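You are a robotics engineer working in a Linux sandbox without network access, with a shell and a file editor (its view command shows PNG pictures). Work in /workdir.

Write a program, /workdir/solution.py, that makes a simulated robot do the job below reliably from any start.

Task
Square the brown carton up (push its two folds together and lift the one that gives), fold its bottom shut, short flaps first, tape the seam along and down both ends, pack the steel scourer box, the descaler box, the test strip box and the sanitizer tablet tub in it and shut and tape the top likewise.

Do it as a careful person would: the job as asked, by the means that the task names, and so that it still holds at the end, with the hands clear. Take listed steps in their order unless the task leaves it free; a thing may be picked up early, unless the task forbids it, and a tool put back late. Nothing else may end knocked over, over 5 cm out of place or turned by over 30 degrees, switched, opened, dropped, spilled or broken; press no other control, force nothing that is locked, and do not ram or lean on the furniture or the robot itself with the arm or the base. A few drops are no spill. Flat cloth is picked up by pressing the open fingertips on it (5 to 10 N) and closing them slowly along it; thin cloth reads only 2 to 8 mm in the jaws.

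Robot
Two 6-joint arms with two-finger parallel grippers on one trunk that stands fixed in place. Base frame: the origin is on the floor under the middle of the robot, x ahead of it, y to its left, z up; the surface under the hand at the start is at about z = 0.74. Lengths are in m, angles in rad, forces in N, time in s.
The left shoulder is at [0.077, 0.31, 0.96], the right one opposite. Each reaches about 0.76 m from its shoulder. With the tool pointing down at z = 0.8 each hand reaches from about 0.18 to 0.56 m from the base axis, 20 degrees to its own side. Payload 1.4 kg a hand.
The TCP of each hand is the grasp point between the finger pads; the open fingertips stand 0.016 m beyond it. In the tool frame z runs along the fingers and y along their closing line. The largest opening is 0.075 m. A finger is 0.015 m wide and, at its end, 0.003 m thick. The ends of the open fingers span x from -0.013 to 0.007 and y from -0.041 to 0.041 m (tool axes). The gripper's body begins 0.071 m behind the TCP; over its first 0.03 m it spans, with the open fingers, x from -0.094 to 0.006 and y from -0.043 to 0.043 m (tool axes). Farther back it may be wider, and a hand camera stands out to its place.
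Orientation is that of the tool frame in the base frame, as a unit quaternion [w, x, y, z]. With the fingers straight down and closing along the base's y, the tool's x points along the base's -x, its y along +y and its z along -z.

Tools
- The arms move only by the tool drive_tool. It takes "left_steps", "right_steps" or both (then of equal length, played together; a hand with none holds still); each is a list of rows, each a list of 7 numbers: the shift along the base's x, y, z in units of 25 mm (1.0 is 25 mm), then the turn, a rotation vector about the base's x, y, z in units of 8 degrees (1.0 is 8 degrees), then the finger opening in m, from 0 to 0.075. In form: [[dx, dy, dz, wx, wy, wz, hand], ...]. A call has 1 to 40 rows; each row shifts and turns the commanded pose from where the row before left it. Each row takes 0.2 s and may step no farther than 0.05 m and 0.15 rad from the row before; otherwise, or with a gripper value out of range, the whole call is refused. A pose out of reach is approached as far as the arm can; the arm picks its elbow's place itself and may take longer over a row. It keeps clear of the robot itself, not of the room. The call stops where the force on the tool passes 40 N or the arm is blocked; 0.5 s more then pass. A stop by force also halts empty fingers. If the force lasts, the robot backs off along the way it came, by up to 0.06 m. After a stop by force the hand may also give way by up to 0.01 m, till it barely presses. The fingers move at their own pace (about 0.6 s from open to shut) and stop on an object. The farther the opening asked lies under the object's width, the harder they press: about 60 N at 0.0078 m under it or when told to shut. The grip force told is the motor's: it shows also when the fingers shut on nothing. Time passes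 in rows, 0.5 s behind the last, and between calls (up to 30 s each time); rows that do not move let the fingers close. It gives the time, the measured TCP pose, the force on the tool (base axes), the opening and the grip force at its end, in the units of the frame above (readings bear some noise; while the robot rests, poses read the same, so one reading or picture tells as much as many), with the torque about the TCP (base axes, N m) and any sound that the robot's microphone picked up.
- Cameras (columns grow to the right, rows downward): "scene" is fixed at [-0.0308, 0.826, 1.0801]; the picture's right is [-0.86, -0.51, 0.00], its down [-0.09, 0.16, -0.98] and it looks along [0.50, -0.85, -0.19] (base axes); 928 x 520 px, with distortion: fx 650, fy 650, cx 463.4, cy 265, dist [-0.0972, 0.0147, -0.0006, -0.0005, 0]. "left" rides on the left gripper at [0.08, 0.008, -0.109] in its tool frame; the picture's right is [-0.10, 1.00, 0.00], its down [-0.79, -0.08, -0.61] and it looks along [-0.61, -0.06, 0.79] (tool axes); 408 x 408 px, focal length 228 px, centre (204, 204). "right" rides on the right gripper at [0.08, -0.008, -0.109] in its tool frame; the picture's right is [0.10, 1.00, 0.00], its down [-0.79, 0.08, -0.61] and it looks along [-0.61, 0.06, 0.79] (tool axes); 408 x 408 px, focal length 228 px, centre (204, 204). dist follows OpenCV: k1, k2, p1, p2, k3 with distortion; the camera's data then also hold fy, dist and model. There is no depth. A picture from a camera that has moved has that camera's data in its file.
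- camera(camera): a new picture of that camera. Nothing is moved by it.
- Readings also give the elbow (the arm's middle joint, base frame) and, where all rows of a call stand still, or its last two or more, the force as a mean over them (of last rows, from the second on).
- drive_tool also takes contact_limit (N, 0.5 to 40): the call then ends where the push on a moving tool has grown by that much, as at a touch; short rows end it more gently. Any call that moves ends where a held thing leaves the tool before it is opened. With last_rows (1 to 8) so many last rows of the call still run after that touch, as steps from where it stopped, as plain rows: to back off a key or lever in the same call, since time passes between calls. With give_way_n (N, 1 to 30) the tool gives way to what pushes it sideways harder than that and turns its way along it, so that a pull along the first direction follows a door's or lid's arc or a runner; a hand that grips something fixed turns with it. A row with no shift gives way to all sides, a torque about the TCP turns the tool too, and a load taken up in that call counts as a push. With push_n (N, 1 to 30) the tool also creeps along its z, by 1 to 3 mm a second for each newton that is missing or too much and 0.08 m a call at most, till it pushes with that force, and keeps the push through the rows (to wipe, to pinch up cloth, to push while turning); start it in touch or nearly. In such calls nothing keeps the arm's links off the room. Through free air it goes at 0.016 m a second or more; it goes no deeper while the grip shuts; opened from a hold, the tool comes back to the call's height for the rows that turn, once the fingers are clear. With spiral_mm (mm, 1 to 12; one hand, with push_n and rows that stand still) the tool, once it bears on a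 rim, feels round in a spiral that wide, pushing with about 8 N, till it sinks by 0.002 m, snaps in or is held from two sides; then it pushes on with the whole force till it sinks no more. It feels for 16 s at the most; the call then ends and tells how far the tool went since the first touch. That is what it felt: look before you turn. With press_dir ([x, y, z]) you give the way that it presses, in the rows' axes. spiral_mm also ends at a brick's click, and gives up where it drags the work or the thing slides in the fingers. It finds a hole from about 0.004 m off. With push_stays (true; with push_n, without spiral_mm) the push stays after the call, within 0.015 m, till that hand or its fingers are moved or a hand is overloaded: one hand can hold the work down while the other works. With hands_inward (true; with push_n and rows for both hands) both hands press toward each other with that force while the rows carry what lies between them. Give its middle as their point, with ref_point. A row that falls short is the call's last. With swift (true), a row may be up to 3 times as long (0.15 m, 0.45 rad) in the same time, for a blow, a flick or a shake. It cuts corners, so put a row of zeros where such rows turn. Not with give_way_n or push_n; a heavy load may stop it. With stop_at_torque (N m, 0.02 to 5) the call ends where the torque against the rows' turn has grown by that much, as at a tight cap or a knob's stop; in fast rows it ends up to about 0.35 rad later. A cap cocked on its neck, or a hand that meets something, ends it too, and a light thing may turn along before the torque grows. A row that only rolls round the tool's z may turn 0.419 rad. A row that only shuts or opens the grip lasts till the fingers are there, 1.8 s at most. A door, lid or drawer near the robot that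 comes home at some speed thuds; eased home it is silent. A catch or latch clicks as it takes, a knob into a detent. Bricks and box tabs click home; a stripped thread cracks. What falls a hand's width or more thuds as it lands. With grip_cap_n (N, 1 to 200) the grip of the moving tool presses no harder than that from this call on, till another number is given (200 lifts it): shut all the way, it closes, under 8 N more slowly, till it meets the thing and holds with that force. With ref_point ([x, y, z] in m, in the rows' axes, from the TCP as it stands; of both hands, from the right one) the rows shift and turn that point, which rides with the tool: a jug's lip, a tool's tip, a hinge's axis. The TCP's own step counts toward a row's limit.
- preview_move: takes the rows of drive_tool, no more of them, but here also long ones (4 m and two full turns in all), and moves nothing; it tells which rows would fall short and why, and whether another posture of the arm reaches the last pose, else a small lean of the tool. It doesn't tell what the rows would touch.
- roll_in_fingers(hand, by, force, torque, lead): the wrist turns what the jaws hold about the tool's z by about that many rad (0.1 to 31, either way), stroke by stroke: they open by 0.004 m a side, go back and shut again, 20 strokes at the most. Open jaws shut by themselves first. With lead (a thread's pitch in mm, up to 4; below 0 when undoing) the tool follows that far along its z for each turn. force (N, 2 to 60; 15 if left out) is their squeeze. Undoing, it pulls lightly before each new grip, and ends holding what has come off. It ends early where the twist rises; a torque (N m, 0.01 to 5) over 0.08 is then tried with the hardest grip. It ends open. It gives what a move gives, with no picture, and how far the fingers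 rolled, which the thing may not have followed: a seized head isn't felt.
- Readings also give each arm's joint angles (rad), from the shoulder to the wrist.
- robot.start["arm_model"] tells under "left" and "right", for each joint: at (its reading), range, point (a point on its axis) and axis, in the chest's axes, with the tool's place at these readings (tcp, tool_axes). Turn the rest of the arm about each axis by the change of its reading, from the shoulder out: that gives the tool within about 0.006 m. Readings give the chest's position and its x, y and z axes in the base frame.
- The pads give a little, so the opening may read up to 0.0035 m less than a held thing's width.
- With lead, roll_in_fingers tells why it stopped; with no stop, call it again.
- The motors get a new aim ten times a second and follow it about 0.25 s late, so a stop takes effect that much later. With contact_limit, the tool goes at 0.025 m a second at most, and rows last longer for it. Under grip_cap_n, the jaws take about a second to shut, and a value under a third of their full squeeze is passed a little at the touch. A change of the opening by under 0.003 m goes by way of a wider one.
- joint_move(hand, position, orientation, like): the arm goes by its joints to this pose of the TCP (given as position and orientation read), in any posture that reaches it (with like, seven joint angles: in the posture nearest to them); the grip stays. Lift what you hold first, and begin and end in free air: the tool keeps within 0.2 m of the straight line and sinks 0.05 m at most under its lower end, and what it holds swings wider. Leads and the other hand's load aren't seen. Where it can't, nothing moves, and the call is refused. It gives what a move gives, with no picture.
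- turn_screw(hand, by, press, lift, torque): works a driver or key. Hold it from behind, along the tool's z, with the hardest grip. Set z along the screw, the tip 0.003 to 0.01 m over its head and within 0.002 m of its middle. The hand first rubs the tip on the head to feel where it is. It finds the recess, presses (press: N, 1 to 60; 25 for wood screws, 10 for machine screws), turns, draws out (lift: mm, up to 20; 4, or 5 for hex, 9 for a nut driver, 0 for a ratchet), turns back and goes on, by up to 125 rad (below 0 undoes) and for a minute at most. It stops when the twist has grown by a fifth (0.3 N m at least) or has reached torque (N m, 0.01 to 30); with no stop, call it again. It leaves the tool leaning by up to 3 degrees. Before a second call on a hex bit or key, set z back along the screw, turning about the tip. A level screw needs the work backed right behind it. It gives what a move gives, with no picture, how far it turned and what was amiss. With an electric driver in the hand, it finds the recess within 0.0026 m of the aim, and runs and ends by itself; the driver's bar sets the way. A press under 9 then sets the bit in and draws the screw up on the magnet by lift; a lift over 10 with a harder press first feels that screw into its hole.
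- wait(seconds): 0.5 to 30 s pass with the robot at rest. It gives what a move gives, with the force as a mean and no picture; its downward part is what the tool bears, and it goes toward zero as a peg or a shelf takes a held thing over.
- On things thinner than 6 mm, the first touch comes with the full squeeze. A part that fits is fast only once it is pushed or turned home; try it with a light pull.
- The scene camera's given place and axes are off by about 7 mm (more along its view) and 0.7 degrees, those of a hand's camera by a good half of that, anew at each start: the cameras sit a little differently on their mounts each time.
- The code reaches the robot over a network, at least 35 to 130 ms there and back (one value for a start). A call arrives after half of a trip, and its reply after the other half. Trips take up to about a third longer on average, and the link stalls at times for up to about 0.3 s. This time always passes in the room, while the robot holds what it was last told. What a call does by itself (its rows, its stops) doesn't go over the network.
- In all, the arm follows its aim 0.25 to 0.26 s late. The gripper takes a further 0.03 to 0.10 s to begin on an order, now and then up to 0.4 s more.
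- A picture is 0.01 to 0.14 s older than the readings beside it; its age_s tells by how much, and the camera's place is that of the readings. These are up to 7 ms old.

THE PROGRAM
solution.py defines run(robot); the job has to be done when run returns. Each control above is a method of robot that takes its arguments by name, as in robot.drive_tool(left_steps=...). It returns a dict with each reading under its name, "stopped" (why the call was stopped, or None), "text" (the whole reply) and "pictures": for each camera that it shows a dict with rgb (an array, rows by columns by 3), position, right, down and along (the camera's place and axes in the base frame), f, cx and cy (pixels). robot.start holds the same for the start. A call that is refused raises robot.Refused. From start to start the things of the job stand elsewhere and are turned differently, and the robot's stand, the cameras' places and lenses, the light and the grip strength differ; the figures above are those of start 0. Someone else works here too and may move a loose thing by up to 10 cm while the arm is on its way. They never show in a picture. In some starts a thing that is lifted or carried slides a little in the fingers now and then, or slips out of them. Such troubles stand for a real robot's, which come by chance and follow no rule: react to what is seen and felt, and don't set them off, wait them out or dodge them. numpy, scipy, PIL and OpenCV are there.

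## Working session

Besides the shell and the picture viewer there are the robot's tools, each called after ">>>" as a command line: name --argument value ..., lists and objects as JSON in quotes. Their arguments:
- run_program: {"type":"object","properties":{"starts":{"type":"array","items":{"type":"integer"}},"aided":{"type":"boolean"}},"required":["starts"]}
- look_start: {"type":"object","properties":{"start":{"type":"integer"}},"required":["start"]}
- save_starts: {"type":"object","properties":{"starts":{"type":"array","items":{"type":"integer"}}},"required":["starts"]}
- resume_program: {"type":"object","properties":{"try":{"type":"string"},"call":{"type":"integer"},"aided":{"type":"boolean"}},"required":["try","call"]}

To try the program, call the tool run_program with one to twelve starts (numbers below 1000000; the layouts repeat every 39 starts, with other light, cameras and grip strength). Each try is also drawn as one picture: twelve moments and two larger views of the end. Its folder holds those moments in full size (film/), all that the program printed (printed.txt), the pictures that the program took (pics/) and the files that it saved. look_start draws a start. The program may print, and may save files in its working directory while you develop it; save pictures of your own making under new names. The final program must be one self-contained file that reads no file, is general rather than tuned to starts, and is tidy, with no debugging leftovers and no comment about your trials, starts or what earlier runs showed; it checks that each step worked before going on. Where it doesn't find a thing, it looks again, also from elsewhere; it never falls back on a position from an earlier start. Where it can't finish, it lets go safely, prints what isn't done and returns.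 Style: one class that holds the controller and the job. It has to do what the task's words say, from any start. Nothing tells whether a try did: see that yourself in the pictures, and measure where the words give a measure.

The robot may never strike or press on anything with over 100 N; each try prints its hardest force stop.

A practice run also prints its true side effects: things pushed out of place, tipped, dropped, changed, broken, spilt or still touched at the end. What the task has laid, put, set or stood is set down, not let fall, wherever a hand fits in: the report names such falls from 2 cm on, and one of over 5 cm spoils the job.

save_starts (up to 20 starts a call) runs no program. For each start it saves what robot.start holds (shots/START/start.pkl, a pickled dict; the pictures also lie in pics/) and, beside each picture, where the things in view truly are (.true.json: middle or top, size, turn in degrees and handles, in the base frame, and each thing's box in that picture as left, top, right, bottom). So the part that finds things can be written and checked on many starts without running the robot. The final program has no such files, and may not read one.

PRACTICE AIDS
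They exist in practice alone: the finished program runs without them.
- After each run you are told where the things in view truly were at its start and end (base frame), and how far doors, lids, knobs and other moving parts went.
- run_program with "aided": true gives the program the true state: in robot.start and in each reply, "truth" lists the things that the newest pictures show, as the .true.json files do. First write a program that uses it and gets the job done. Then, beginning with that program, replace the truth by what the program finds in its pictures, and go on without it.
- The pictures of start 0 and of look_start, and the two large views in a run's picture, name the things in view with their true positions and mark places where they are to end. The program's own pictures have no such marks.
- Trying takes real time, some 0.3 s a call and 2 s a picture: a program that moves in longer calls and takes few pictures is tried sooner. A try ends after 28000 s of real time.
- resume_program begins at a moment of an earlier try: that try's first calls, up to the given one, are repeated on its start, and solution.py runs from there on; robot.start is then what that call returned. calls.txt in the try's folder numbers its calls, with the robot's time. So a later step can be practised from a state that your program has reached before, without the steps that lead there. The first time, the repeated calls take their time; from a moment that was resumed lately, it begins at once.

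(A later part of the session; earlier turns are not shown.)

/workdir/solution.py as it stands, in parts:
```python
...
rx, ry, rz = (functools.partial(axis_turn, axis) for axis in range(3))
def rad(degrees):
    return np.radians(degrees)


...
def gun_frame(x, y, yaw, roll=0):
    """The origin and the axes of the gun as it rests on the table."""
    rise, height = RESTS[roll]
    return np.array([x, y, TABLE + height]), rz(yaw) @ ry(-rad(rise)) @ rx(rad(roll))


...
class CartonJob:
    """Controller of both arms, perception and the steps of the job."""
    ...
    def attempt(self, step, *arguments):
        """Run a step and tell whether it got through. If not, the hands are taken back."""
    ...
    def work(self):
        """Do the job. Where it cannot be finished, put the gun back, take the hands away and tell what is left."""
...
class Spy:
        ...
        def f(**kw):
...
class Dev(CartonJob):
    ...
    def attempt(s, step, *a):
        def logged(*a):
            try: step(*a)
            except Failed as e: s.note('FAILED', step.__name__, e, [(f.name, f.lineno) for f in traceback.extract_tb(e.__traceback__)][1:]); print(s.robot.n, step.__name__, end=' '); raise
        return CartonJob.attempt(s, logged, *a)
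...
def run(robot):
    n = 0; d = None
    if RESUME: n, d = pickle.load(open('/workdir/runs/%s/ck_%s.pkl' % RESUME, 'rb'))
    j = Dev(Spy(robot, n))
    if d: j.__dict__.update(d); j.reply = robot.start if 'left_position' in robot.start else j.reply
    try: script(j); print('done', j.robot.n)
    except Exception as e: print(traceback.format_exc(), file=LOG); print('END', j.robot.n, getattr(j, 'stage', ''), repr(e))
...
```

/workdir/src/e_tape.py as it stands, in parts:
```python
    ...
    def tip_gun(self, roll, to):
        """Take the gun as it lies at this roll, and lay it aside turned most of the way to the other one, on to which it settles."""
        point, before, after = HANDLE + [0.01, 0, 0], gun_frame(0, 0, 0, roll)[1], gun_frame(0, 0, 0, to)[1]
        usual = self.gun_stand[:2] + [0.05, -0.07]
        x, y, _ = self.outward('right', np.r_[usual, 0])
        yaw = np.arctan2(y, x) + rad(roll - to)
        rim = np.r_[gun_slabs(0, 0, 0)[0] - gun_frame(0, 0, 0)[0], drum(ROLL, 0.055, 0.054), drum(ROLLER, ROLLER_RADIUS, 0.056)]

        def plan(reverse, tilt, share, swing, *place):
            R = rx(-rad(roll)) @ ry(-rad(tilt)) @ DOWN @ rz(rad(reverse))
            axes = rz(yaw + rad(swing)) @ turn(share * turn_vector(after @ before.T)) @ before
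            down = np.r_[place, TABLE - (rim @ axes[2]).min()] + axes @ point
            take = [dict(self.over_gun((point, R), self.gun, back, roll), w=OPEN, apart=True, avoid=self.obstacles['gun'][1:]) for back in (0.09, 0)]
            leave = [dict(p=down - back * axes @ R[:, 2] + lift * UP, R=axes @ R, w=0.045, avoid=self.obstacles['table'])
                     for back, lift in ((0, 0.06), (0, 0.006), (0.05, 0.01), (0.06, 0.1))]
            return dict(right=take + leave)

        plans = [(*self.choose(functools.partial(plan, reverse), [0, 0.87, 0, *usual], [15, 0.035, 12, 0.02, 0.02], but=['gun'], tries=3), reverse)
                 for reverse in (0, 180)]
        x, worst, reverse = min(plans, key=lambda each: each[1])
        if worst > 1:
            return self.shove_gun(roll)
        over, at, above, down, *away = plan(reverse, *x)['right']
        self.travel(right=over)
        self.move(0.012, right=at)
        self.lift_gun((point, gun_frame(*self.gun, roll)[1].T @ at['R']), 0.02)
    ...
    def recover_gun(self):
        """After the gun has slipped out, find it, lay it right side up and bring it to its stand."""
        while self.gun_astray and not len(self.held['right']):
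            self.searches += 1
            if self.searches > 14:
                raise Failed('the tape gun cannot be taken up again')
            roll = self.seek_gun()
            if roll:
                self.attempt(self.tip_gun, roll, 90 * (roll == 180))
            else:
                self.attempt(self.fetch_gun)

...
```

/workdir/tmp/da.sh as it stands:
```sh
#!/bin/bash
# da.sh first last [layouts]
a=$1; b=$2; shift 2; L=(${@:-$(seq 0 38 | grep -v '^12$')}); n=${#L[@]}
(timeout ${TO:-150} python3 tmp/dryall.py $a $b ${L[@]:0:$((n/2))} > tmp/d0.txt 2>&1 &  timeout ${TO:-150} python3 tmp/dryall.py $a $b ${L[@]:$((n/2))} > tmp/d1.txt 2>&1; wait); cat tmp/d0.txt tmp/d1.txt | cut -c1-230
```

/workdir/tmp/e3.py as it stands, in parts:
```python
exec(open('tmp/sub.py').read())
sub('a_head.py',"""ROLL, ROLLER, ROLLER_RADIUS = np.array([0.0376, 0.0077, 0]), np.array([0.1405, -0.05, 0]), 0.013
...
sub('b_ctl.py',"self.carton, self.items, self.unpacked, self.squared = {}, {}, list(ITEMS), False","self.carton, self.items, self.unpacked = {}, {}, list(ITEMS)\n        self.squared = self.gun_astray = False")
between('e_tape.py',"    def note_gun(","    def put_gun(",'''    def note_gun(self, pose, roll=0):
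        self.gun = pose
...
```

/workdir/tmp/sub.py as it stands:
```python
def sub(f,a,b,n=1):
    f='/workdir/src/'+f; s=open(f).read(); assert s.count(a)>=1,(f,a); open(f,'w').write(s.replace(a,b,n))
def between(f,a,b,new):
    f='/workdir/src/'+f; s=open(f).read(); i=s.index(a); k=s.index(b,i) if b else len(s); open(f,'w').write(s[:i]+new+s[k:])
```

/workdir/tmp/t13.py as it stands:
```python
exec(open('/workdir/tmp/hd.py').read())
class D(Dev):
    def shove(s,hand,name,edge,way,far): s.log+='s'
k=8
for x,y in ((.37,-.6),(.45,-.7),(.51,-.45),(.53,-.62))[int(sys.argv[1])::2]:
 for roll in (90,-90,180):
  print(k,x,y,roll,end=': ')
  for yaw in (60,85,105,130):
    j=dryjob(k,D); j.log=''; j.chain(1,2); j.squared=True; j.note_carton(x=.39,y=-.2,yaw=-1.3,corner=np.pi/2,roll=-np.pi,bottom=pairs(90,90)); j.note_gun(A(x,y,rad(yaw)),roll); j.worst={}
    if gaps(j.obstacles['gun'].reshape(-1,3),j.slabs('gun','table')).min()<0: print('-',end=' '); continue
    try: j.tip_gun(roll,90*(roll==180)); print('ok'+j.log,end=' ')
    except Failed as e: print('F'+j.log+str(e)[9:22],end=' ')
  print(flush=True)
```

```bash
cd /workdir; python3 - <<'E'
exec(open('tmp/sub.py').read())
sub('e_tape.py',"self.attempt(self.tip_gun, roll, 90 * (roll == 180))","self.attempt(self.tip_gun, roll, -90 * (roll == 180))")
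sub('e_tape.py',"gun_frame(0, 0, 0, roll)[1], gun_frame(0, 0, 0, to)[1]","gun_frame(0, 0, 0, roll)[1], ry(rad(to / 9)) @ rx(rad(to))")
sub('e_tape.py',"[0, 0.87, 0, *usual], [15, 0.035, 12, 0.02, 0.02]","[0, 1 if to else 0.87, 0, *usual], [15, 0.03, 12, 0.02, 0.02]")
sub('e_tape.py','lay it aside turned most of the way to the other one, on to which it settles','lay it aside turned toward the other one, on to which it settles')
E
sed -i 's/90\*(roll==180)/-90*(roll==180)/' tmp/t13.py
for k in 0 1; do timeout 100 python3 tmp/t13.py $k > tmp/t8_$k.txt 2>&1 & done; wait; cat tmp/t8_[01].txt; python3 -c "
import numpy as np
exec(open('tmp/hd.py').read())
print(np.round(ry(rad(-10))@rx(rad(-90)),2), np.round(gun_frame(0,0,0,-90)[1],2))"
cat > mk.sh <<'E'
#!/bin/bash
# final build
{ cat src/[a-g]_*.py | grep -v '^ *self\.info = \|^ *self\.lacks = lacks$'; printf '\n\ndef run(robot):\n    CartonJob(robot).work()\n'; } > solution.py
python3 -m py_compile solution.py && python3 -m pyflakes solution.py 2>/dev/null; wc solution.py
E
chmod +x mk.sh; ./mk.sh; grep -n "self.info" -B3 -A3 src/c_see.py; sed -n 1,58p solution.py
```

```text
8 0.37 -0.6 90: ok ok oks oks 
8 0.37 -0.6 -90: ok ok oks oks 
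8 0.37 -0.6 180: ok ok ok ok 
8 0.51 -0.45 90: ok - - - 
8 0.51 -0.45 -90: ok ok oks oks 
8 0.51 -0.45 180: ok - - ok 
8 0.45 -0.7 90: oks oks oks oks 
8 0.45 -0.7 -90: oks oks oks oks 
8 0.45 -0.7 180: oks oks oks oks 
8 0.53 -0.62 90: oks oks oks oks 
8 0.53 -0.62 -90: oks oks oks oks 
8 0.53 -0.62 180: oks oks oks oks 
[[ 0.98  0.17 -0.  ]
 [ 0.    0.    1.  ]
 [ 0.17 -0.98  0.  ]] [[ 0.93  0.37 -0.  ]
 [ 0.    0.    1.  ]
 [ 0.37 -0.93  0.  ]]
  2088  14231 113742 solution.py
226-                fitted, score, _ = fit_carton(views, start, (16, 8, 4))
227-                fits.append((score - 200 * bool(changes), fitted))
228-        state, _, share = fit_carton(views, max(fits, key=lambda fit: fit[0])[1], (8, 5, 3), sway=1)
229:        self.info = 0, round(share, 2)
230-        if share < 0.6:
231-            return False
232-        self.note_carton(**state)
import contextlib
import functools
import itertools
import re

import cv2
import numpy as np
from scipy.ndimage import binary_fill_holes, map_coordinates
from scipy.optimize import least_squares
from scipy.spatial.transform import Rotation

SIDE = {'left': 1, 'right': -1}
TABLE = 0.74
UP = np.array([0, 0, 1.0])
DOWN = np.diag([-1.0, 1, -1])
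CORNERS = np.array(list(itertools.product((0, 1.0), repeat=3)))

# Arm: link frames, joint limits, joint stiffness (N m / rad) and the lag that friction causes (rad).
FLANGE = np.array([[0, 0, 1], [0, 1, 0], [-1, 0, 0.0]])
WRIST_TO_TCP = np.array([0.044, 0, 0.1663])
LOW = np.array([-2.5, -1.536, 0.3, -1.536, -1.536, -2.059])
HIGH = np.array([2.5, 2.059, 3.054, 1.536, 1.536, 2.059])
LEVER = np.array([0.45, 0.45, 0.35, 0.25, 0.18, 0.06])
STIFFNESS = np.array([80, 80, 80, 10, 10, 10.0])
LAG = np.radians([0.22, 0.1, 0.62, 0.8, 0.8, 0.72])
OPEN = 0.075
TIP = np.array([0.005, 0, 0.016])
OUTER_TIP = TIP - [0, OPEN / 2, 0]
CAMERA = np.array([0.08, 0, -0.109])

# Views of the flat carton that tell most about each arm's errors: distance, dip, swing and roll.
SURVEY = {'right': ((0.44, 55, -40, 40), (0.34, 40, -50, -60), (0.34, 70, -10, 50), (0.38, 45, 30, 80), (0.42, 40, 45, 10)),
          'left': ((0.44, 45, -20, -80), (0.42, 40, 25, -70), (0.26, 45, 20, 30), (0.42, 40, -40, 30), (0.44, 55, -55, 40))}

# Balls (x, y, z, radius) that cover one finger, from its pad outward, and the rest of the hand.
FINGER_BALLS = np.array([(-3, 2, 11, 5), (-3, 3, 0, 7), (-5, 6, -18, 11), (-25, 5, -18, 9), (-7, 8, -38, 14), (-30, 8, -38, 14), (-50, 6, -40, 10),
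                         (-8, 11, -60, 15), (-35, 11, -60, 15), (-62, 10, -58, 13), (-85, 10, -60, 11)]) / 1000
HAND_BALLS = np.array([*itertools.product((-77, -44, -11), (-27, 0, 27), [-85], [19]), (-44, 0, -115, 33), (-44, 0, -145, 33),
                       (-44, 0, -180, 34), (15, 0, -125, 10), (40, 0, -125, 10), (62, 0, -125, 10), (87, 0, -120, 21)]) / 1000
TOOL_BALLS = np.r_[FINGER_BALLS, FINGER_BALLS * [1, -1, 1, 1], HAND_BALLS]

# Outlines of the open fingertips in the right hand's picture (px), and the points that they start from.
TIP_OUTLINES = (np.array([(-21, 25), (-3, 0), (0, 0), (2, 2), (3, 12), (1, 27)], float),
                np.array([(-7, 27), (-7, 11), (-3.5, 1.5), (-1, 0), (2, 0.5), (16, 25)], float))
TIP_POINTS = np.array([[0.0068, -0.0385, 0.0145], [0.0066, 0.0397, 0.0145]])
HAND_OUTLINE = np.array([(142, 165), (110, 195), (45, 243), (2, 300), (60, 408), (340, 408), (385, 298), (272, 176),
                         (252, 180), (252, 300), (205, 300), (195, 272), (143, 268), (151, 185)], float)

# Views of the squared carton, tried in turn, of its inside and of its right end.
CARTON_VIEWS = (dict(left=(0.45, 42, -25, -70), right=(0.41, 40, 0, 0)), dict(left=(0.45, 50, -10, 0), right=(0.36, 48, 25, -20)))
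INSIDE_VIEW, END_VIEW = (0.33, 88, 0, 0), (0.25, 45, 60, 0)

# Carton: inner length and width, height of the long walls, flap length, board thickness.
LENGTH, WIDTH, HEIGHT, FLAP, BOARD = 0.24, 0.17, 0.112, 0.086, 0.0035
END, FLANK = LENGTH / 2 + BOARD, WIDTH / 2 + BOARD

# Poses (x, y, yaw) of the carton in which both arms can work on it, and in which the left one can tip it.
WORK_SPOT, TIPPING_SPOT = np.array([0.39, -0.2, -1.3]), np.array([0.42, -0.22, -1.75])
```

```bash
cd /workdir; TO=110 tmp/da.sh 1 11 8 13; python3 - <<'E'
import ast,builtins
src=open('/workdir/solution.py').read(); t=ast.parse(src)
names={n.id for n in ast.walk(t) if isinstance(n,ast.Name) and isinstance(n.ctx,ast.Load)}
defs={n.id for n in ast.walk(t) if isinstance(n,ast.Name) and isinstance(n.ctx,ast.Store)}|{n.name for n in ast.walk(t) if isinstance(n,(ast.FunctionDef,ast.ClassDef))}|{a.arg for n in ast.walk(t) if isinstance(n,ast.arguments) for a in n.args+n.kwonlyargs+[x for x in (n.vararg,n.kwarg) if x]}|{a.asname or a.name for n in ast.walk(t) if isinstance(n,(ast.Import,ast.ImportFrom)) for a in n.names}|{n.name for n in ast.walk(t) if isinstance(n,ast.ExceptHandler)}
print('undefined',names-defs-set(dir(builtins)))
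top={n.name for n in t.body if isinstance(n,ast.FunctionDef)}|{x.id for n in t.body if isinstance(n,ast.Assign) for g in n.targets for x in ast.walk(g) if isinstance(x,ast.Name)}
print('unused top',top-names)
attrs={n.attr for n in ast.walk(t) if isinstance(n,ast.Attribute) and isinstance(n.value,ast.Name) and n.value.id=='self' and isinstance(n.ctx,ast.Load)}
st={n.attr for n in ast.walk(t) if isinstance(n,ast.Attribute) and isinstance(n.value,ast.Name) and n.value.id=='self' and isinstance(n.ctx,ast.Store)}
meth={f.name for n in t.body if isinstance(n,ast.ClassDef) for f in n.body if isinstance(f,ast.FunctionDef)}
print('missing attr',attrs-st-meth,'unused',(meth|st)-attrs)
E
grep -n "open(\|pickle\|truth\|print(" solution.py; cp -r src src_old_0612
```

```text
8 == 1 laying the tape gun ready
   4 lift_gun take_gun w 0.022
CK 2 9 t=17
== 2 squaring the carton up
shift 0    10 plan plan_squaring -0.0161 -0.03 1.74e-13 13 -31 -3.94e-20 18 -40 -2.64 26.2 -0.0604 5.48 | 0.18 0.8s 
CK 3 32 t=76
== 3 turning its bottom up
   33 plan plan_standing_up -0.0797 48.5 27 | 0.81 0.8s l platform [1, 15] 0.8; l things [3, 13] 0.7
   33 plan carry_carton 28.4 57 -4.86e-05 29.3 -43.8 13.3 35 -45 0 | 0.01 0.3s 
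   41 plan plan_standing_up -0.0535 53.7 19.1 | 0.21 0.2s 
CK 4 49 t=126
== 4 folding its bottom shut
   49 plan fold_short_flaps 29.4 -0.981 -2.93 75.4 28 27.8 25.8 -56.8 14.1 79.1 -29.6 -13.2 | 0.18 0.9s 
   54 plan fold_long_flaps -0.0075 3.89 -37.4 14.7 40.2 -12.1 -10.2 45.6 -60 0.0913 39.7 -29.3 -9.5 | 0.41 3.9s 
CK 5 67 t=179
== 5 taping its bottom
   71 lift_gun take_gun w 0.022
   87 tape ###########
   110 plan turn_round 48.2 -30.4 -60.2 46.3 -6.75 4.47 34.1 25.2 -2.97 51.9 26.8 57.4 | 0.18 5.6s 
   113 plan turn_round 49.6 -13.6 -50.9 49 -21.1 -13.5 49.5 39.8 16.6 50.4 9.78 58 | 0.25 0.5s 
   120 lift_gun take_gun w 0.022
   129 tape ###########
CK 6 152 t=376
== 6 standing it upright
   152 plan carry_carton 31.2 50 0 29.7 -43.5 13.5 29.3 -43.3 12.9 | 0.02 0.5s 
   160 plan plan_standing_up -0.0305 47.9 18 | 0.12 0.1s 
   160 plan plan_standing_up -0.0305 47.9 18 | 0.12 0.1s 
CK 7 168 t=423
== 7 packing it
   169 plan plan_carry 4.38 0.372 -3.58 1.16 8.12 18 -0.8 | 0.29 0.1s 
   181 plan plan_carry 13.1 0.5 1.19 -5.09 -0.724 -5.94 8 | 0.71 0.5s r things [6, 41] 0.7; r joints [0, 6] 0.5
   193 plan plan_carry 44.8 0.341 -12 0.848 -1.09 -7.7 -7.23 | 0.58 0.3s 
   193 plan plan_carry 40.2 -0.0912 -6.02 -3.5 -0.689 -6.99 -3.6 | 0.59 0.3s 
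   205 plan plan_carry 22.6 5.04e-17 -0.773 -0.0748 -4.08 -12 | 0.38 0.2s 
   205 plan plan_carry -1.43 6.44e-18 6.92e-17 -4.91e-18 1.24 -9.01 2.79 | 0.43 0.2s 
   216 plan plan_carry -1.43 6.44e-18 6.92e-17 -4.91e-18 1.24 -9.01 2.79 | 0.43 0.1s 
CK 8 227 t=597
== 8 folding its top shut
   227 plan fold_short_flaps 34.3 0.328 -0.857 73.2 1.27 -3.31 37.5 -27.1 2.19 74.6 -20.8 -1.03 | 0.02 1.1s 
   232 plan fold_long_flaps -0.023 19.8 -27.7 -1.21 39.8 -28.6 -9.28 45.6 -51.7 -1.08 43.9 -31.5 -9.87 | 0.06 1.3s 
CK 9 245 t=646
== 9 taping its top
   249 lift_gun take_gun w 0.022
   265 tape ###########
   288 plan turn_round 53.5 -27.7 -58.4 44.7 -10.2 -1.99 30.7 47.7 -12.7 51.8 26.5 56.3 | 0.20 4.1s 
   291 plan turn_round 47.7 -15.5 -50.9 49.5 -26.2 -5.72 55.4 41.7 32.7 52.1 10.4 54.9 | 0.28 0.5s 
   298 lift_gun take_gun w 0.022
   307 tape ###########
CK 10 330 t=847
== 10 putting the tape gun back
   334 lift_gun take_gun w 0.022
CK 11 341 t=870
ok spot [390, -200] -74 48s sim 870 | plan_standing_up 0.8 l platform [1, 15] 0.8; l things [3, 13] 0.7
13 == 1 laying the tape gun ready
   4 lift_gun take_gun w 0.022
CK 2 9 t=17
== 2 squaring the carton up
shift 37    10 plan plan_squaring 0.00114 -0.03 -0.134 5.39 -31 2.89e-33 18 -40 6.03e-06 5 2.36e-05 5 | 0.01 0.5s 
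CK 3 32 t=79
== 3 turning its bottom up
   33 plan plan_standing_up -0.0285 60 27 | 0.99 0.8s l platform [1, 15] 1.0; l things [3, 13] 1.0
   33 plan carry_carton 28.4 53.9 -0.000355 29.3 -43.8 13.2 35 -45 0 | 0.01 0.4s 
   41 plan plan_standing_up -0.0535 53.7 19.1 | 0.21 0.2s 
CK 4 49 t=129
== 4 folding its bottom shut
   49 plan fold_short_flaps 29.4 -0.981 -2.93 75.4 28 27.8 25.8 -56.8 14.1 79.1 -29.6 -13.2 | 0.18 0.9s 
   54 plan fold_long_flaps -0.034 35.4 3.06 -19.6 36 -22.3 -5.16 45 -59.9 0.0379 41.4 -34.1 -3.14 | 0.30 9.6s 
CK 5 67 t=179
== 5 taping its bottom
   71 lift_gun take_gun w 0.022
   87 tape ###########
   110 plan turn_round 48.2 -30.4 -60.2 46.3 -6.75 4.47 34.1 25.2 -2.97 51.9 26.8 57.4 | 0.18 5.4s 
   113 plan turn_round 49.6 -13.6 -50.9 49 -21.1 -13.5 49.5 39.8 16.6 50.4 9.78 58 | 0.25 0.7s 
   120 lift_gun take_gun w 0.022
   129 tape ###########
CK 6 152 t=377
== 6 standing it upright
   152 plan carry_carton 31.2 50 0 29.7 -43.5 13.5 29.3 -43.3 12.9 | 0.02 0.5s 
   160 plan plan_standing_up -0.0305 47.9 18 | 0.12 0.1s 
   160 plan plan_standing_up -0.0305 47.9 18 | 0.12 0.1s 
CK 7 168 t=423
== 7 packing it
   169 plan plan_carry 13.2 0.454 0.713 -3.63 8 18 5.78 | 0.29 0.1s 
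   181 plan plan_carry -2 0.5 -9.17 8 -1.2 -6.3 -1.3 | 0.75 0.4s r joints [0, 6] 0.8; r things [6, 41] 0.7
   181 plan travel | 0.75 2.4s r joints [11, 6] 0.8; r things [8, 15] 0.0
   193 plan plan_carry 36.4 -0.127 -6.57 3.5 -0.722 -6.95 -6.54 | 0.59 0.2s 
   193 plan plan_carry 42 -0.0727 8.03e-17 -2.28e-17 -0.678 -7.01 -2.23 | 0.59 0.2s 
   205 plan plan_carry 53.8 -3.11e-18 -0.518 -0.00978 0.0122 1.94e-08 | 0.12 0.2s 
   205 plan plan_carry -1.43 6.44e-18 6.92e-17 -4.91e-18 1.24 -9.01 2.79 | 0.43 0.1s 
   216 plan plan_carry -1.43 6.44e-18 6.92e-17 -4.91e-18 1.24 -9.01 2.79 | 0.43 0.1s 
CK 8 227 t=601
== 8 folding its top shut
   227 plan fold_short_flaps 34.3 0.328 -0.857 73.2 1.27 -3.31 37.5 -27.1 2.19 74.6 -20.8 -1.03 | 0.02 1.0s 
   232 plan fold_long_flaps -0.023 19.8 -27.7 -1.21 39.8 -28.6 -9.28 45.6 -51.7 -1.08 43.9 -31.5 -9.87 | 0.06 1.3s 
CK 9 245 t=651
== 9 taping its top
   249 lift_gun take_gun w 0.022
   265 tape ###########
   288 plan turn_round 53.5 -27.7 -58.4 44.7 -10.2 -1.99 30.7 47.7 -12.7 51.8 26.5 56.3 | 0.20 3.7s 
   291 plan turn_round 47.7 -15.5 -50.9 49.5 -26.2 -5.72 55.4 41.7 32.7 52.1 10.4 54.9 | 0.28 0.5s 
   298 lift_gun take_gun w 0.022
   307 tape ###########
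CK 10 330 t=851
== 10 putting the tape gun back
   334 lift_gun take_gun w 0.022
CK 11 341 t=875
ok spot [390, -200] -74 54s sim 875 | travel 0.8 r joints [11, 6] 0.8; r things [8, 15] 0.0 | plan_standing_up 1.0 l platform [1, 15] 1.0; l things [3, 13] 1.0
undefined set()
unused top {'run'}
missing attr set() unused {'work', '__init__'}
1246:    def press_open(self, paths, k):
1282:            self.press_open(paths, 2 if shift > 0.003 else 5)
1952:            print(f'Trouble: {failure}.')
2078:                print(f'Giving up: {failure}. Not done:', '; '.join(name for name, *_ in stages[k:]) + '.')
2084:        print('The carton is packed, shut and taped.')
```

>>> run_program --starts '[47,48,49,50,52,55,57,58,60,62,63,65]'

```text
start 47: the program ran to its end; ended at 1104 s after 496 calls; force stops 0; side effects: none; picture: runs/082_start47/film.png
truly, at the start (base frame, m): steel scourer box middle [0.263, 0.018, 0.762], turned 106.0 degrees; brown carton inside top [0.34, -0.165, 0.828], turned -90.0 degrees; descaler box middle [0.454, 0.034, 0.758], turned -130.0 degrees; test strip box middle [0.321, 0.119, 0.753], turned -21.0 degrees; sanitizer tablet tub middle [0.557, 0.027, 0.762], turned -147.0 degrees; blue tea towel middle [0.382, 0.302, 0.764], its own corners [[0.32, 0.398, 0.742], [0.338, 0.267, 0.741], [0.362, 0.2, 0.742], [0.518, 0.381, 0.742]], 27% lying open; brown carton left bottom flap middle [0.295, -0.13, 0.749], turned to 0.0 degrees (shut 90.0, open 0.0); brown carton front bottom flap middle [0.291, -0.165, 0.742], turned to 0.0 degrees (shut 90.0, open 0.0); brown carton left wall middle [0.39, -0.13, 0.749], turned to 2.0 degrees (shut 90.0, open 0.0); brown carton back bottom flap middle [0.291, -0.335, 0.752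], turned to 0.0 degrees (shut 90.0, open 0.0); brown carton back wall middle [0.39, -0.335, 0.752], turned to 178.0 degrees (shut 90.0, open 0.0); brown carton right bottom flap middle [0.295, -0.37, 0.745], turned to -0.0 degrees (shut 90.0, open 0.0); brown carton left top flap middle [0.485, -0.13, 0.749], turned to 0.0 degrees (shut 90.0, open 0.0); brown carton front top flap middle [0.489, -0.165, 0.742], turned to 0.0 degrees (shut 90.0, open 0.0); brown carton right wall middle [0.39, -0.37, 0.745], turned to 2.0 degrees (shut 90.0, open 0.0); brown carton back top flap middle [0.489, -0.335, 0.752], turned to 0.0 degrees (shut 90.0, open 0.0)
truly, at the end (base frame, m): brown carton middle [0.488, -0.186, 0.797], turned -73.0 degrees; brown carton right top flap middle [0.428, -0.29, 0.845], turned to 95.8 degrees (shut 90.0, open 0.0); brown carton back top flap middle [0.365, -0.23, 0.853], turned to 90.1 degrees (shut 90.0, open 0.0); brown carton right wall middle [0.441, -0.331, 0.797], turned to 87.7 degrees (shut 90.0, open 0.0); brown carton front top flap middle [0.447, -0.198, 0.853], turned to 90.3 degrees (shut 90.0, open 0.0); red tape gun middle [0.407, -0.546, 0.769], turned -1.0 degrees; brown carton back wall middle [0.324, -0.242, 0.797], turned to 92.3 degrees (shut 90.0, open 0.0); blue tea towel middle [0.382, 0.302, 0.764], its own corners [[0.32, 0.398, 0.742], [0.338, 0.267, 0.741], [0.362, 0.2, 0.742], [0.518, 0.381, 0.742]], 27% lying open; brown carton left top flap middle [0.385, -0.138, 0.848], turned to 91.2 degrees (shut 90.0, open 0.0); brown carton back bottom flap middle [0.365, -0.23, 0.742], turned to 90.0 degrees (shut 90.0, open 0.0); brown carton left wall middle [0.371, -0.097, 0.797], turned to 87.7 degrees (shut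 90.0, open 0.0)
truly, parts that move: brown carton left bottom flap turns from 90 (shut) to 0 (open) degrees: 0 at the start, 0 to 168.1 on the way, 89.7 at the end; brown carton front bottom flap turns from 90 (shut) to 0 (open) degrees: 0 at the start, -0.5 to 90.5 on the way, 90 at the end; brown carton left wall turns from 90 (shut) to 0 (open) degrees: 2 at the start, 2 to 135 on the way, 87.7 at the end; brown carton back bottom flap turns from 90 (shut) to 0 (open) degrees: 0 at the start, -11.4 to 90.5 on the way, 90 at the end; brown carton back wall turns from 90 (shut) to 0 (open) degrees: 178 at the start, 45 to 178 on the way, 92.3 at the end; brown carton right bottom flap turns from 90 (shut) to 0 (open) degrees: -0 at the start, -0 to 157.5 on the way, 89.7 at the end; brown carton left top flap turns from 90 (shut) to 0 (open) degrees: 0 at the start, 0 to 150.9 on the way, 91.2 at the end; brown carton front top flap turns from 90 (shut) to 0 (open) degrees: 0 at the start, -0.1 to 90.3 on the way, 90.3 at the end
The carton is packed, shut and taped.

start 48: the program ran to its end; ended at 1082 s after 499 calls; force stops 0; side effects: none; picture: runs/082_start48/film.png
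truly, at the start (base frame, m): steel scourer box middle [0.326, 0.113, 0.762], turned 102.0 degrees; brown carton inside top [0.429, -0.119, 0.828], turned -93.0 degrees; descaler box middle [0.714, 0.029, 0.758], turned -22.0 degrees; test strip box middle [0.433, 0.109, 0.753], turned 174.0 degrees; sanitizer tablet tub middle [0.568, 0.116, 0.762], turned -48.0 degrees; brown carton front bottom flap middle [0.38, -0.116, 0.742], turned to 0.0 degrees (shut 90.0, open 0.0); brown carton left bottom flap middle [0.386, -0.082, 0.749], turned to 0.0 degrees (shut 90.0, open 0.0); brown carton back bottom flap middle [0.37, -0.286, 0.752], turned to 0.0 degrees (shut 90.0, open 0.0); brown carton left wall middle [0.481, -0.087, 0.749], turned to 2.0 degrees (shut 90.0, open 0.0); brown carton right bottom flap middle [0.372, -0.321, 0.745], turned to -0.0 degrees (shut 90.0, open 0.0); brown carton back wall middle [0.469, -0.292, 0.752], turned to 178.0 degrees (shut 90.0, open 0.0); blue tea towel middle [0.432, 0.352, 0.764], its own corners [[0.37, 0.448, 0.742], [0.388, 0.317, 0.741], [0.412, 0.25, 0.742], [0.568, 0.431, 0.742]], 27% lying open; brown carton right wall middle [0.467, -0.327, 0.745], turned to 2.0 degrees (shut 90.0, open 0.0); brown carton left top flap middle [0.575, -0.093, 0.749], turned to 0.0 degrees (shut 90.0, open 0.0); brown carton front top flap middle [0.577, -0.128, 0.742], turned to 0.0 degrees (shut 90.0, open 0.0); brown carton back top flap middle [0.567, -0.297, 0.752], turned to 0.0 degrees (shut 90.0, open 0.0)
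truly, at the end (base frame, m): brown carton middle [0.492, -0.163, 0.797], turned -73.0 degrees; brown carton right top flap middle [0.432, -0.267, 0.845], turned to 94.9 degrees (shut 90.0, open 0.0); brown carton back top flap middle [0.369, -0.206, 0.853], turned to 90.1 degrees (shut 90.0, open 0.0); brown carton right wall middle [0.445, -0.307, 0.797], turned to 88.2 degrees (shut 90.0, open 0.0); blue tea towel middle [0.432, 0.352, 0.764], its own corners [[0.37, 0.448, 0.742], [0.388, 0.317, 0.741], [0.412, 0.25, 0.742], [0.568, 0.431, 0.742]], 27% lying open; red tape gun middle [0.48, -0.48, 0.769], turned 2.0 degrees; brown carton front top flap middle [0.451, -0.176, 0.853], turned to 90.2 degrees (shut 90.0, open 0.0); brown carton back wall middle [0.328, -0.218, 0.797], turned to 91.8 degrees (shut 90.0, open 0.0); brown carton left top flap middle [0.388, -0.115, 0.849], turned to 89.9 degrees (shut 90.0, open 0.0); brown carton back bottom flap middle [0.369, -0.206, 0.742], turned to 90.0 degrees (shut 90.0, open 0.0)
truly, parts that move: brown carton front bottom flap turns from 90 (shut) to 0 (open) degrees: 0 at the start, 0 to 90.6 on the way, 90 at the end; brown carton left bottom flap turns from 90 (shut) to 0 (open) degrees: 0 at the start, 0 to 167.8 on the way, 89.7 at the end; brown carton back bottom flap turns from 90 (shut) to 0 (open) degrees: 0 at the start, -8.8 to 90.5 on the way, 90 at the end; brown carton left wall turns from 90 (shut) to 0 (open) degrees: 2 at the start, 2 to 135 on the way, 88.2 at the end; brown carton right bottom flap turns from 90 (shut) to 0 (open) degrees: -0 at the start, -0 to 159.5 on the way, 89.7 at the end; brown carton back wall turns from 90 (shut) to 0 (open) degrees: 178 at the start, 45 to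 178 on the way, 91.8 at the end; brown carton right wall turns from 90 (shut) to 0 (open) degrees: 2 at the start, 2 to 135 on the way, 88.2 at the end; brown carton left top flap turns from 90 (shut) to 0 (open) degrees: 0 at the start, 0 to 145.3 on the way, 89.9 at the end
The carton is packed, shut and taped.

start 49: the program ran to its end; ended at 1239 s after 534 calls; force stops 1, the hardest at 40 N; side effects: none; picture: runs/082_start49/film.png
truly, at the start (base frame, m): brown carton middle [0.376, -0.176, 0.742], turned -77.0 degrees; steel scourer box middle [0.28, 0.074, 0.762], turned -42.0 degrees; brown carton inside top [0.328, -0.188, 0.828], turned -77.0 degrees; descaler box middle [0.653, 0.035, 0.758], turned -126.0 degrees; test strip box middle [0.389, 0.056, 0.753], turned 65.0 degrees; sanitizer tablet tub middle [0.534, 0.005, 0.762], turned 95.0 degrees; brown carton left wall middle [0.368, -0.142, 0.749], turned to 2.0 degrees (shut 90.0, open 0.0); brown carton left bottom flap middle [0.276, -0.164, 0.749], turned to 0.0 degrees (shut 90.0, open 0.0); brown carton front bottom flap middle [0.28, -0.199, 0.742], turned to 0.0 degrees (shut 90.0, open 0.0); brown carton left top flap middle [0.461, -0.121, 0.749], turned to 0.0 degrees (shut 90.0, open 0.0); brown carton back wall middle [0.415, -0.342, 0.752], turned to 178.0 degrees (shut 90.0, open 0.0); brown carton back bottom flap middle [0.318, -0.364, 0.752], turned to 0.0 degrees (shut 90.0, open 0.0); brown carton front top flap middle [0.473, -0.154, 0.742], turned to 0.0 degrees (shut 90.0, open 0.0); blue tea towel middle [0.382, 0.302, 0.764], its own corners [[0.32, 0.398, 0.742], [0.338, 0.267, 0.741], [0.362, 0.2, 0.742], [0.518, 0.381, 0.742]],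 27% lying open; brown carton back top flap middle [0.511, -0.319, 0.752], turned to 0.0 degrees (shut 90.0, open 0.0); red tape gun middle [0.424, -0.525, 0.769], turned 8.0 degrees
truly, at the end (base frame, m): brown carton middle [0.488, -0.168, 0.797], turned -74.0 degrees; brown carton right top flap middle [0.425, -0.271, 0.847], turned to 92.6 degrees (shut 90.0, open 0.0); brown carton back top flap middle [0.364, -0.21, 0.853], turned to 90.2 degrees (shut 90.0, open 0.0); brown carton right wall middle [0.438, -0.312, 0.797], turned to 87.7 degrees (shut 90.0, open 0.0); red tape gun middle [0.415, -0.53, 0.769], turned 7.0 degrees; brown carton front top flap middle [0.447, -0.18, 0.853], turned to 90.2 degrees (shut 90.0, open 0.0); blue tea towel middle [0.382, 0.302, 0.764], its own corners [[0.32, 0.398, 0.742], [0.338, 0.267, 0.741], [0.362, 0.2, 0.742], [0.518, 0.381, 0.742]], 27% lying open; brown carton back wall middle [0.323, -0.221, 0.797], turned to 92.3 degrees (shut 90.0, open 0.0); brown carton left top flap middle [0.386, -0.119, 0.848], turned to 91.2 degrees (shut 90.0, open 0.0)
truly, parts that move: brown carton left wall turns from 90 (shut) to 0 (open) degrees: 2 at the start, 2 to 135 on the way, 87.7 at the end; brown carton left bottom flap turns from 90 (shut) to 0 (open) degrees: 0 at the start, 0 to 166.7 on the way, 89.7 at the end; brown carton front bottom flap turns from 90 (shut) to 0 (open) degrees: 0 at the start, 0 to 90.5 on the way, 90 at the end; brown carton left top flap turns from 90 (shut) to 0 (open) degrees: 0 at the start, 0 to 151 on the way, 91.2 at the end; brown carton back wall turns from 90 (shut) to 0 (open) degrees: 178 at the start, 45 to 178 on the way, 92.3 at the end; brown carton back bottom flap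 turns from 90 (shut) to 0 (open) degrees: 0 at the start, -10.2 to 90.4 on the way, 90 at the end; brown carton front top flap turns from 90 (shut) to 0 (open) degrees: 0 at the start, -1.4 to 90.3 on the way, 90.2 at the end; brown carton back top flap turns from 90 (shut) to 0 (open) degrees: 0 at the start, -11.6 to 90.4 on the way, 90.2 at the end
Trouble: a move was stopped (stopped in row 1 (right hand): the force on the tool passed its limit at 40 N (the readings are from after the stop); the commanded pose is now the measured one).
The carton is packed, shut and taped.

start 50: the program ran to its end; ended at 1207 s after 550 calls; force stops 0; side effects: none; picture: runs/082_start50/film.png
truly, at the start (base frame, m): brown carton middle [0.48, -0.067, 0.742], turned -95.0 degrees; steel scourer box middle [0.375, 0.163, 0.762], turned 97.0 degrees; brown carton inside top [0.431, -0.063, 0.828], turned -95.0 degrees; descaler box middle [0.578, 0.14, 0.758], turned -84.0 degrees; test strip box middle [0.463, 0.138, 0.753], turned 97.0 degrees; sanitizer tablet tub middle [0.663, 0.139, 0.762], turned 7.0 degrees; brown carton front bottom flap middle [0.382, -0.058, 0.742], turned to 0.0 degrees (shut 90.0, open 0.0); brown carton left bottom flap middle [0.389, -0.024, 0.749], turned to 0.0 degrees (shut 90.0, open 0.0); brown carton back bottom flap middle [0.367, -0.228, 0.752], turned to 0.0 degrees (shut 90.0, open 0.0); brown carton right bottom flap middle [0.368, -0.263, 0.745], turned to -0.0 degrees (shut 90.0, open 0.0); brown carton left wall middle [0.483, -0.032, 0.749], turned to 2.0 degrees (shut 90.0, open 0.0); brown carton back wall middle [0.465, -0.236, 0.752], turned to 178.0 degrees (shut 90.0, open 0.0); blue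 tea towel middle [0.482, 0.402, 0.764], its own corners [[0.42, 0.498, 0.742], [0.437, 0.367, 0.741], [0.462, 0.301, 0.742], [0.618, 0.482, 0.742]], 27% lying open; brown carton left top flap middle [0.578, -0.04, 0.749], turned to 0.0 degrees (shut 90.0, open 0.0); brown carton front top flap middle [0.579, -0.076, 0.742], turned to 0.0 degrees (shut 90.0, open 0.0); brown carton back top flap middle [0.564, -0.245, 0.752], turned to 0.0 degrees (shut 90.0, open 0.0)
truly, at the end (base frame, m): brown carton middle [0.509, -0.199, 0.797], turned -76.0 degrees; brown carton right top flap middle [0.442, -0.299, 0.847], turned to 93.5 degrees (shut 90.0, open 0.0); brown carton back top flap middle [0.384, -0.235, 0.853], turned to 90.3 degrees (shut 90.0, open 0.0); brown carton right wall middle [0.454, -0.341, 0.797], turned to 87.9 degrees (shut 90.0, open 0.0); brown carton front top flap middle [0.467, -0.209, 0.853], turned to 90.2 degrees (shut 90.0, open 0.0); brown carton back wall middle [0.342, -0.246, 0.797], turned to 92.1 degrees (shut 90.0, open 0.0); blue tea towel middle [0.482, 0.402, 0.764], its own corners [[0.42, 0.498, 0.742], [0.437, 0.367, 0.741], [0.462, 0.301, 0.742], [0.618, 0.482, 0.742]], 27% lying open; brown carton left top flap middle [0.408, -0.145, 0.848], turned to 90.9 degrees (shut 90.0, open 0.0); brown carton back bottom flap middle [0.384, -0.235, 0.742], turned to 90.0 degrees (shut 90.0, open 0.0); red tape gun middle [0.602, -0.439, 0.769], turned 0.0 degrees; brown carton front bottom flap middle [0.467, -0.209, 0.742], turned to 90.0 degrees (shut 90.0, open 0.0); brown carton left wall middle [0.396, -0.104, 0.797], turned to 87.9 degrees (shut 90.0, open 0.0)
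truly, parts that move: brown carton front bottom flap turns from 90 (shut) to 0 (open) degrees: 0 at the start, -1.5 to 90.5 on the way, 90 at the end; brown carton left bottom flap turns from 90 (shut) to 0 (open) degrees: 0 at the start, 0 to 167.8 on the way, 89.7 at the end; brown carton back bottom flap turns from 90 (shut) to 0 (open) degrees: 0 at the start, -9.5 to 90.4 on the way, 90 at the end; brown carton right bottom flap turns from 90 (shut) to 0 (open) degrees: -0 at the start, -0 to 157.2 on the way, 89.7 at the end; brown carton left wall turns from 90 (shut) to 0 (open) degrees: 2 at the start, 2 to 135 on the way, 87.9 at the end; brown carton back wall turns from 90 (shut) to 0 (open) degrees: 178 at the start, 45 to 178 on the way, 92.1 at the end; brown carton left top flap turns from 90 (shut) to 0 (open) degrees: 0 at the start, 0 to 150.9 on the way, 90.9 at the end; brown carton front top flap turns from 90 (shut) to 0 (open) degrees: 0 at the start, -0.9 to 90.3 on the way, 90.2 at the end
Trouble: the flat carton cannot be made out.
The carton is packed, shut and taped.

start 52: the program ran to its end; ended at 1358 s after 618 calls; force stops 0; side effects: none; picture: runs/082_start52/film.png
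truly, at the start (base frame, m): steel scourer box middle [0.348, 0.128, 0.762], turned -85.0 degrees; brown carton inside top [0.305, -0.199, 0.828], turned -74.0 degrees; descaler box middle [0.537, 0.026, 0.758], turned -72.0 degrees; test strip box middle [0.356, 0.026, 0.753], turned 152.0 degrees; sanitizer tablet tub middle [0.712, 0.075, 0.762], turned 91.0 degrees; brown carton back wall middle [0.4, -0.348, 0.752], turned to 178.0 degrees (shut 90.0, open 0.0); brown carton back bottom flap middle [0.305, -0.376, 0.752], turned to 0.0 degrees (shut 90.0, open 0.0); brown carton front bottom flap middle [0.258, -0.212, 0.742], turned to 0.0 degrees (shut 90.0, open 0.0); brown carton left wall middle [0.343, -0.151, 0.749], turned to 2.0 degrees (shut 90.0, open 0.0); brown carton left bottom flap middle [0.252, -0.177, 0.749], turned to 0.0 degrees (shut 90.0, open 0.0); brown carton right wall middle [0.41, -0.382, 0.745], turned to 2.0 degrees (shut 90.0, open 0.0); brown carton right bottom flap middle [0.318, -0.408, 0.745], turned to -0.0 degrees (shut 90.0, open 0.0); brown carton back top flap middle [0.495, -0.321, 0.752], turned to 0.0 degrees (shut 90.0, open 0.0); blue tea towel middle [0.432, 0.302, 0.764], its own corners [[0.37, 0.398, 0.742], [0.388, 0.267, 0.741], [0.412, 0.2, 0.742], [0.568, 0.381, 0.742]], 27% lying open; brown carton front top flap middle [0.448, -0.158, 0.742], turned to 0.0 degrees (shut 90.0, open 0.0); brown carton left top flap middle [0.435, -0.125, 0.749], turned to 0.0 degrees (shut 90.0, open 0.0)
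truly, at the end (base frame, m): brown carton middle [0.478, -0.172, 0.797], turned -73.0 degrees; brown carton right top flap middle [0.418, -0.276, 0.846], turned to 94.3 degrees (shut 90.0, open 0.0); brown carton back top flap middle [0.355, -0.216, 0.853], turned to 90.2 degrees (shut 90.0, open 0.0); brown carton right wall middle [0.432, -0.317, 0.797], turned to 88.0 degrees (shut 90.0, open 0.0); brown carton front top flap middle [0.436, -0.185, 0.853], turned to 90.3 degrees (shut 90.0, open 0.0); brown carton back wall middle [0.314, -0.229, 0.797], turned to 92.0 degrees (shut 90.0, open 0.0); blue tea towel middle [0.432, 0.302, 0.764], its own corners [[0.37, 0.398, 0.742], [0.388, 0.267, 0.741], [0.412, 0.2, 0.742], [0.568, 0.381, 0.742]], 27% lying open; red tape gun middle [0.513, -0.521, 0.769], turned -8.0 degrees; brown carton left top flap middle [0.373, -0.125, 0.848], turned to 91.2 degrees (shut 90.0, open 0.0); brown carton back bottom flap middle [0.355, -0.216, 0.742], turned to 90.0 degrees (shut 90.0, open 0.0)
truly, parts that move: brown carton back wall turns from 90 (shut) to 0 (open) degrees: 178 at the start, 45 to 178 on the way, 92 at the end; brown carton back bottom flap turns from 90 (shut) to 0 (open) degrees: 0 at the start, -10.6 to 90.4 on the way, 90 at the end; brown carton front bottom flap turns from 90 (shut) to 0 (open) degrees: 0 at the start, -1.5 to 90.6 on the way, 90 at the end; brown carton left wall turns from 90 (shut) to 0 (open) degrees: 2 at the start, 2 to 135 on the way, 88 at the end; brown carton left bottom flap turns from 90 (shut) to 0 (open) degrees: 0 at the start, 0 to 166.8 on the way, 89.7 at the end; brown carton right wall turns from 90 (shut) to 0 (open) degrees: 2 at the start, 2 to 135 on the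 way, 88 at the end; brown carton right bottom flap turns from 90 (shut) to 0 (open) degrees: -0 at the start, -0 to 158.5 on the way, 89.7 at the end; brown carton back top flap turns from 90 (shut) to 0 (open) degrees: 0 at the start, -10.8 to 90.4 on the way, 90.2 at the end
Trouble: the descaler box is not where it was.
Trouble: a move was stopped (stopped in row 9 (right hand): the held thing left the tool; the commanded pose is now the measured one).
Trouble: a move was stopped (stopped in row 12 (right hand): the held thing left the tool; the commanded pose is now the measured one).
Trouble: a move was stopped (stopped in row 1 (right hand): the held thing left the tool; the commanded pose is now the measured one).
The carton is packed, shut and taped.

start 55: the program ran to its end; ended at 1165 s after 535 calls; force stops 0; side effects: none; picture: runs/082_start55/film.png
truly, at the start (base frame, m): brown carton middle [0.468, -0.086, 0.742], turned -83.0 degrees; steel scourer box middle [0.255, -0.062, 0.762], turned 60.0 degrees; brown carton inside top [0.419, -0.092, 0.828], turned -83.0 degrees; descaler box middle [0.629, 0.106, 0.758], turned 1.0 degrees; test strip box middle [0.274, 0.116, 0.753], turned 153.0 degrees; sanitizer tablet tub middle [0.525, 0.151, 0.762], turned 75.0 degrees; brown carton back bottom flap middle [0.39, -0.266, 0.752], turned to 0.0 degrees (shut 90.0, open 0.0); brown carton front bottom flap middle [0.37, -0.098, 0.742], turned to 0.0 degrees (shut 90.0, open 0.0); brown carton right bottom flap middle [0.398, -0.301, 0.745], turned to -0.0 degrees (shut 90.0, open 0.0); brown carton left bottom flap middle [0.369, -0.062, 0.749], turned to 0.0 degrees (shut 90.0, open 0.0); brown carton back wall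 middle [0.488, -0.254, 0.752], turned to 178.0 degrees (shut 90.0, open 0.0); blue tea towel middle [0.382, 0.352, 0.764], its own corners [[0.32, 0.448, 0.742], [0.338, 0.317, 0.741], [0.362, 0.25, 0.742], [0.518, 0.431, 0.742]], 27% lying open; brown carton right wall middle [0.492, -0.289, 0.745], turned to 2.0 degrees (shut 90.0, open 0.0); brown carton left wall middle [0.464, -0.051, 0.749], turned to 2.0 degrees (shut 90.0, open 0.0); brown carton back top flap middle [0.586, -0.243, 0.752], turned to 0.0 degrees (shut 90.0, open 0.0); brown carton front top flap middle [0.566, -0.074, 0.742], turned to 0.0 degrees (shut 90.0, open 0.0)
truly, at the end (base frame, m): brown carton middle [0.478, -0.189, 0.797], turned -78.0 degrees; brown carton right top flap middle [0.409, -0.288, 0.847], turned to 92.2 degrees (shut 90.0, open 0.0); brown carton right wall middle [0.42, -0.329, 0.797], turned to 87.7 degrees (shut 90.0, open 0.0); brown carton back top flap middle [0.352, -0.223, 0.853], turned to 90.1 degrees (shut 90.0, open 0.0); blue tea towel middle [0.382, 0.352, 0.764], its own corners [[0.32, 0.448, 0.742], [0.338, 0.317, 0.741], [0.362, 0.25, 0.742], [0.518, 0.431, 0.742]], 27% lying open; brown carton front top flap middle [0.436, -0.198, 0.853], turned to 90.2 degrees (shut 90.0, open 0.0); red tape gun middle [0.473, -0.458, 0.769], turned 4.0 degrees; brown carton back wall middle [0.31, -0.232, 0.797], turned to 92.3 degrees (shut 90.0, open 0.0); brown carton left top flap middle [0.379, -0.133, 0.849], turned to 89.9 degrees (shut 90.0, open 0.0)
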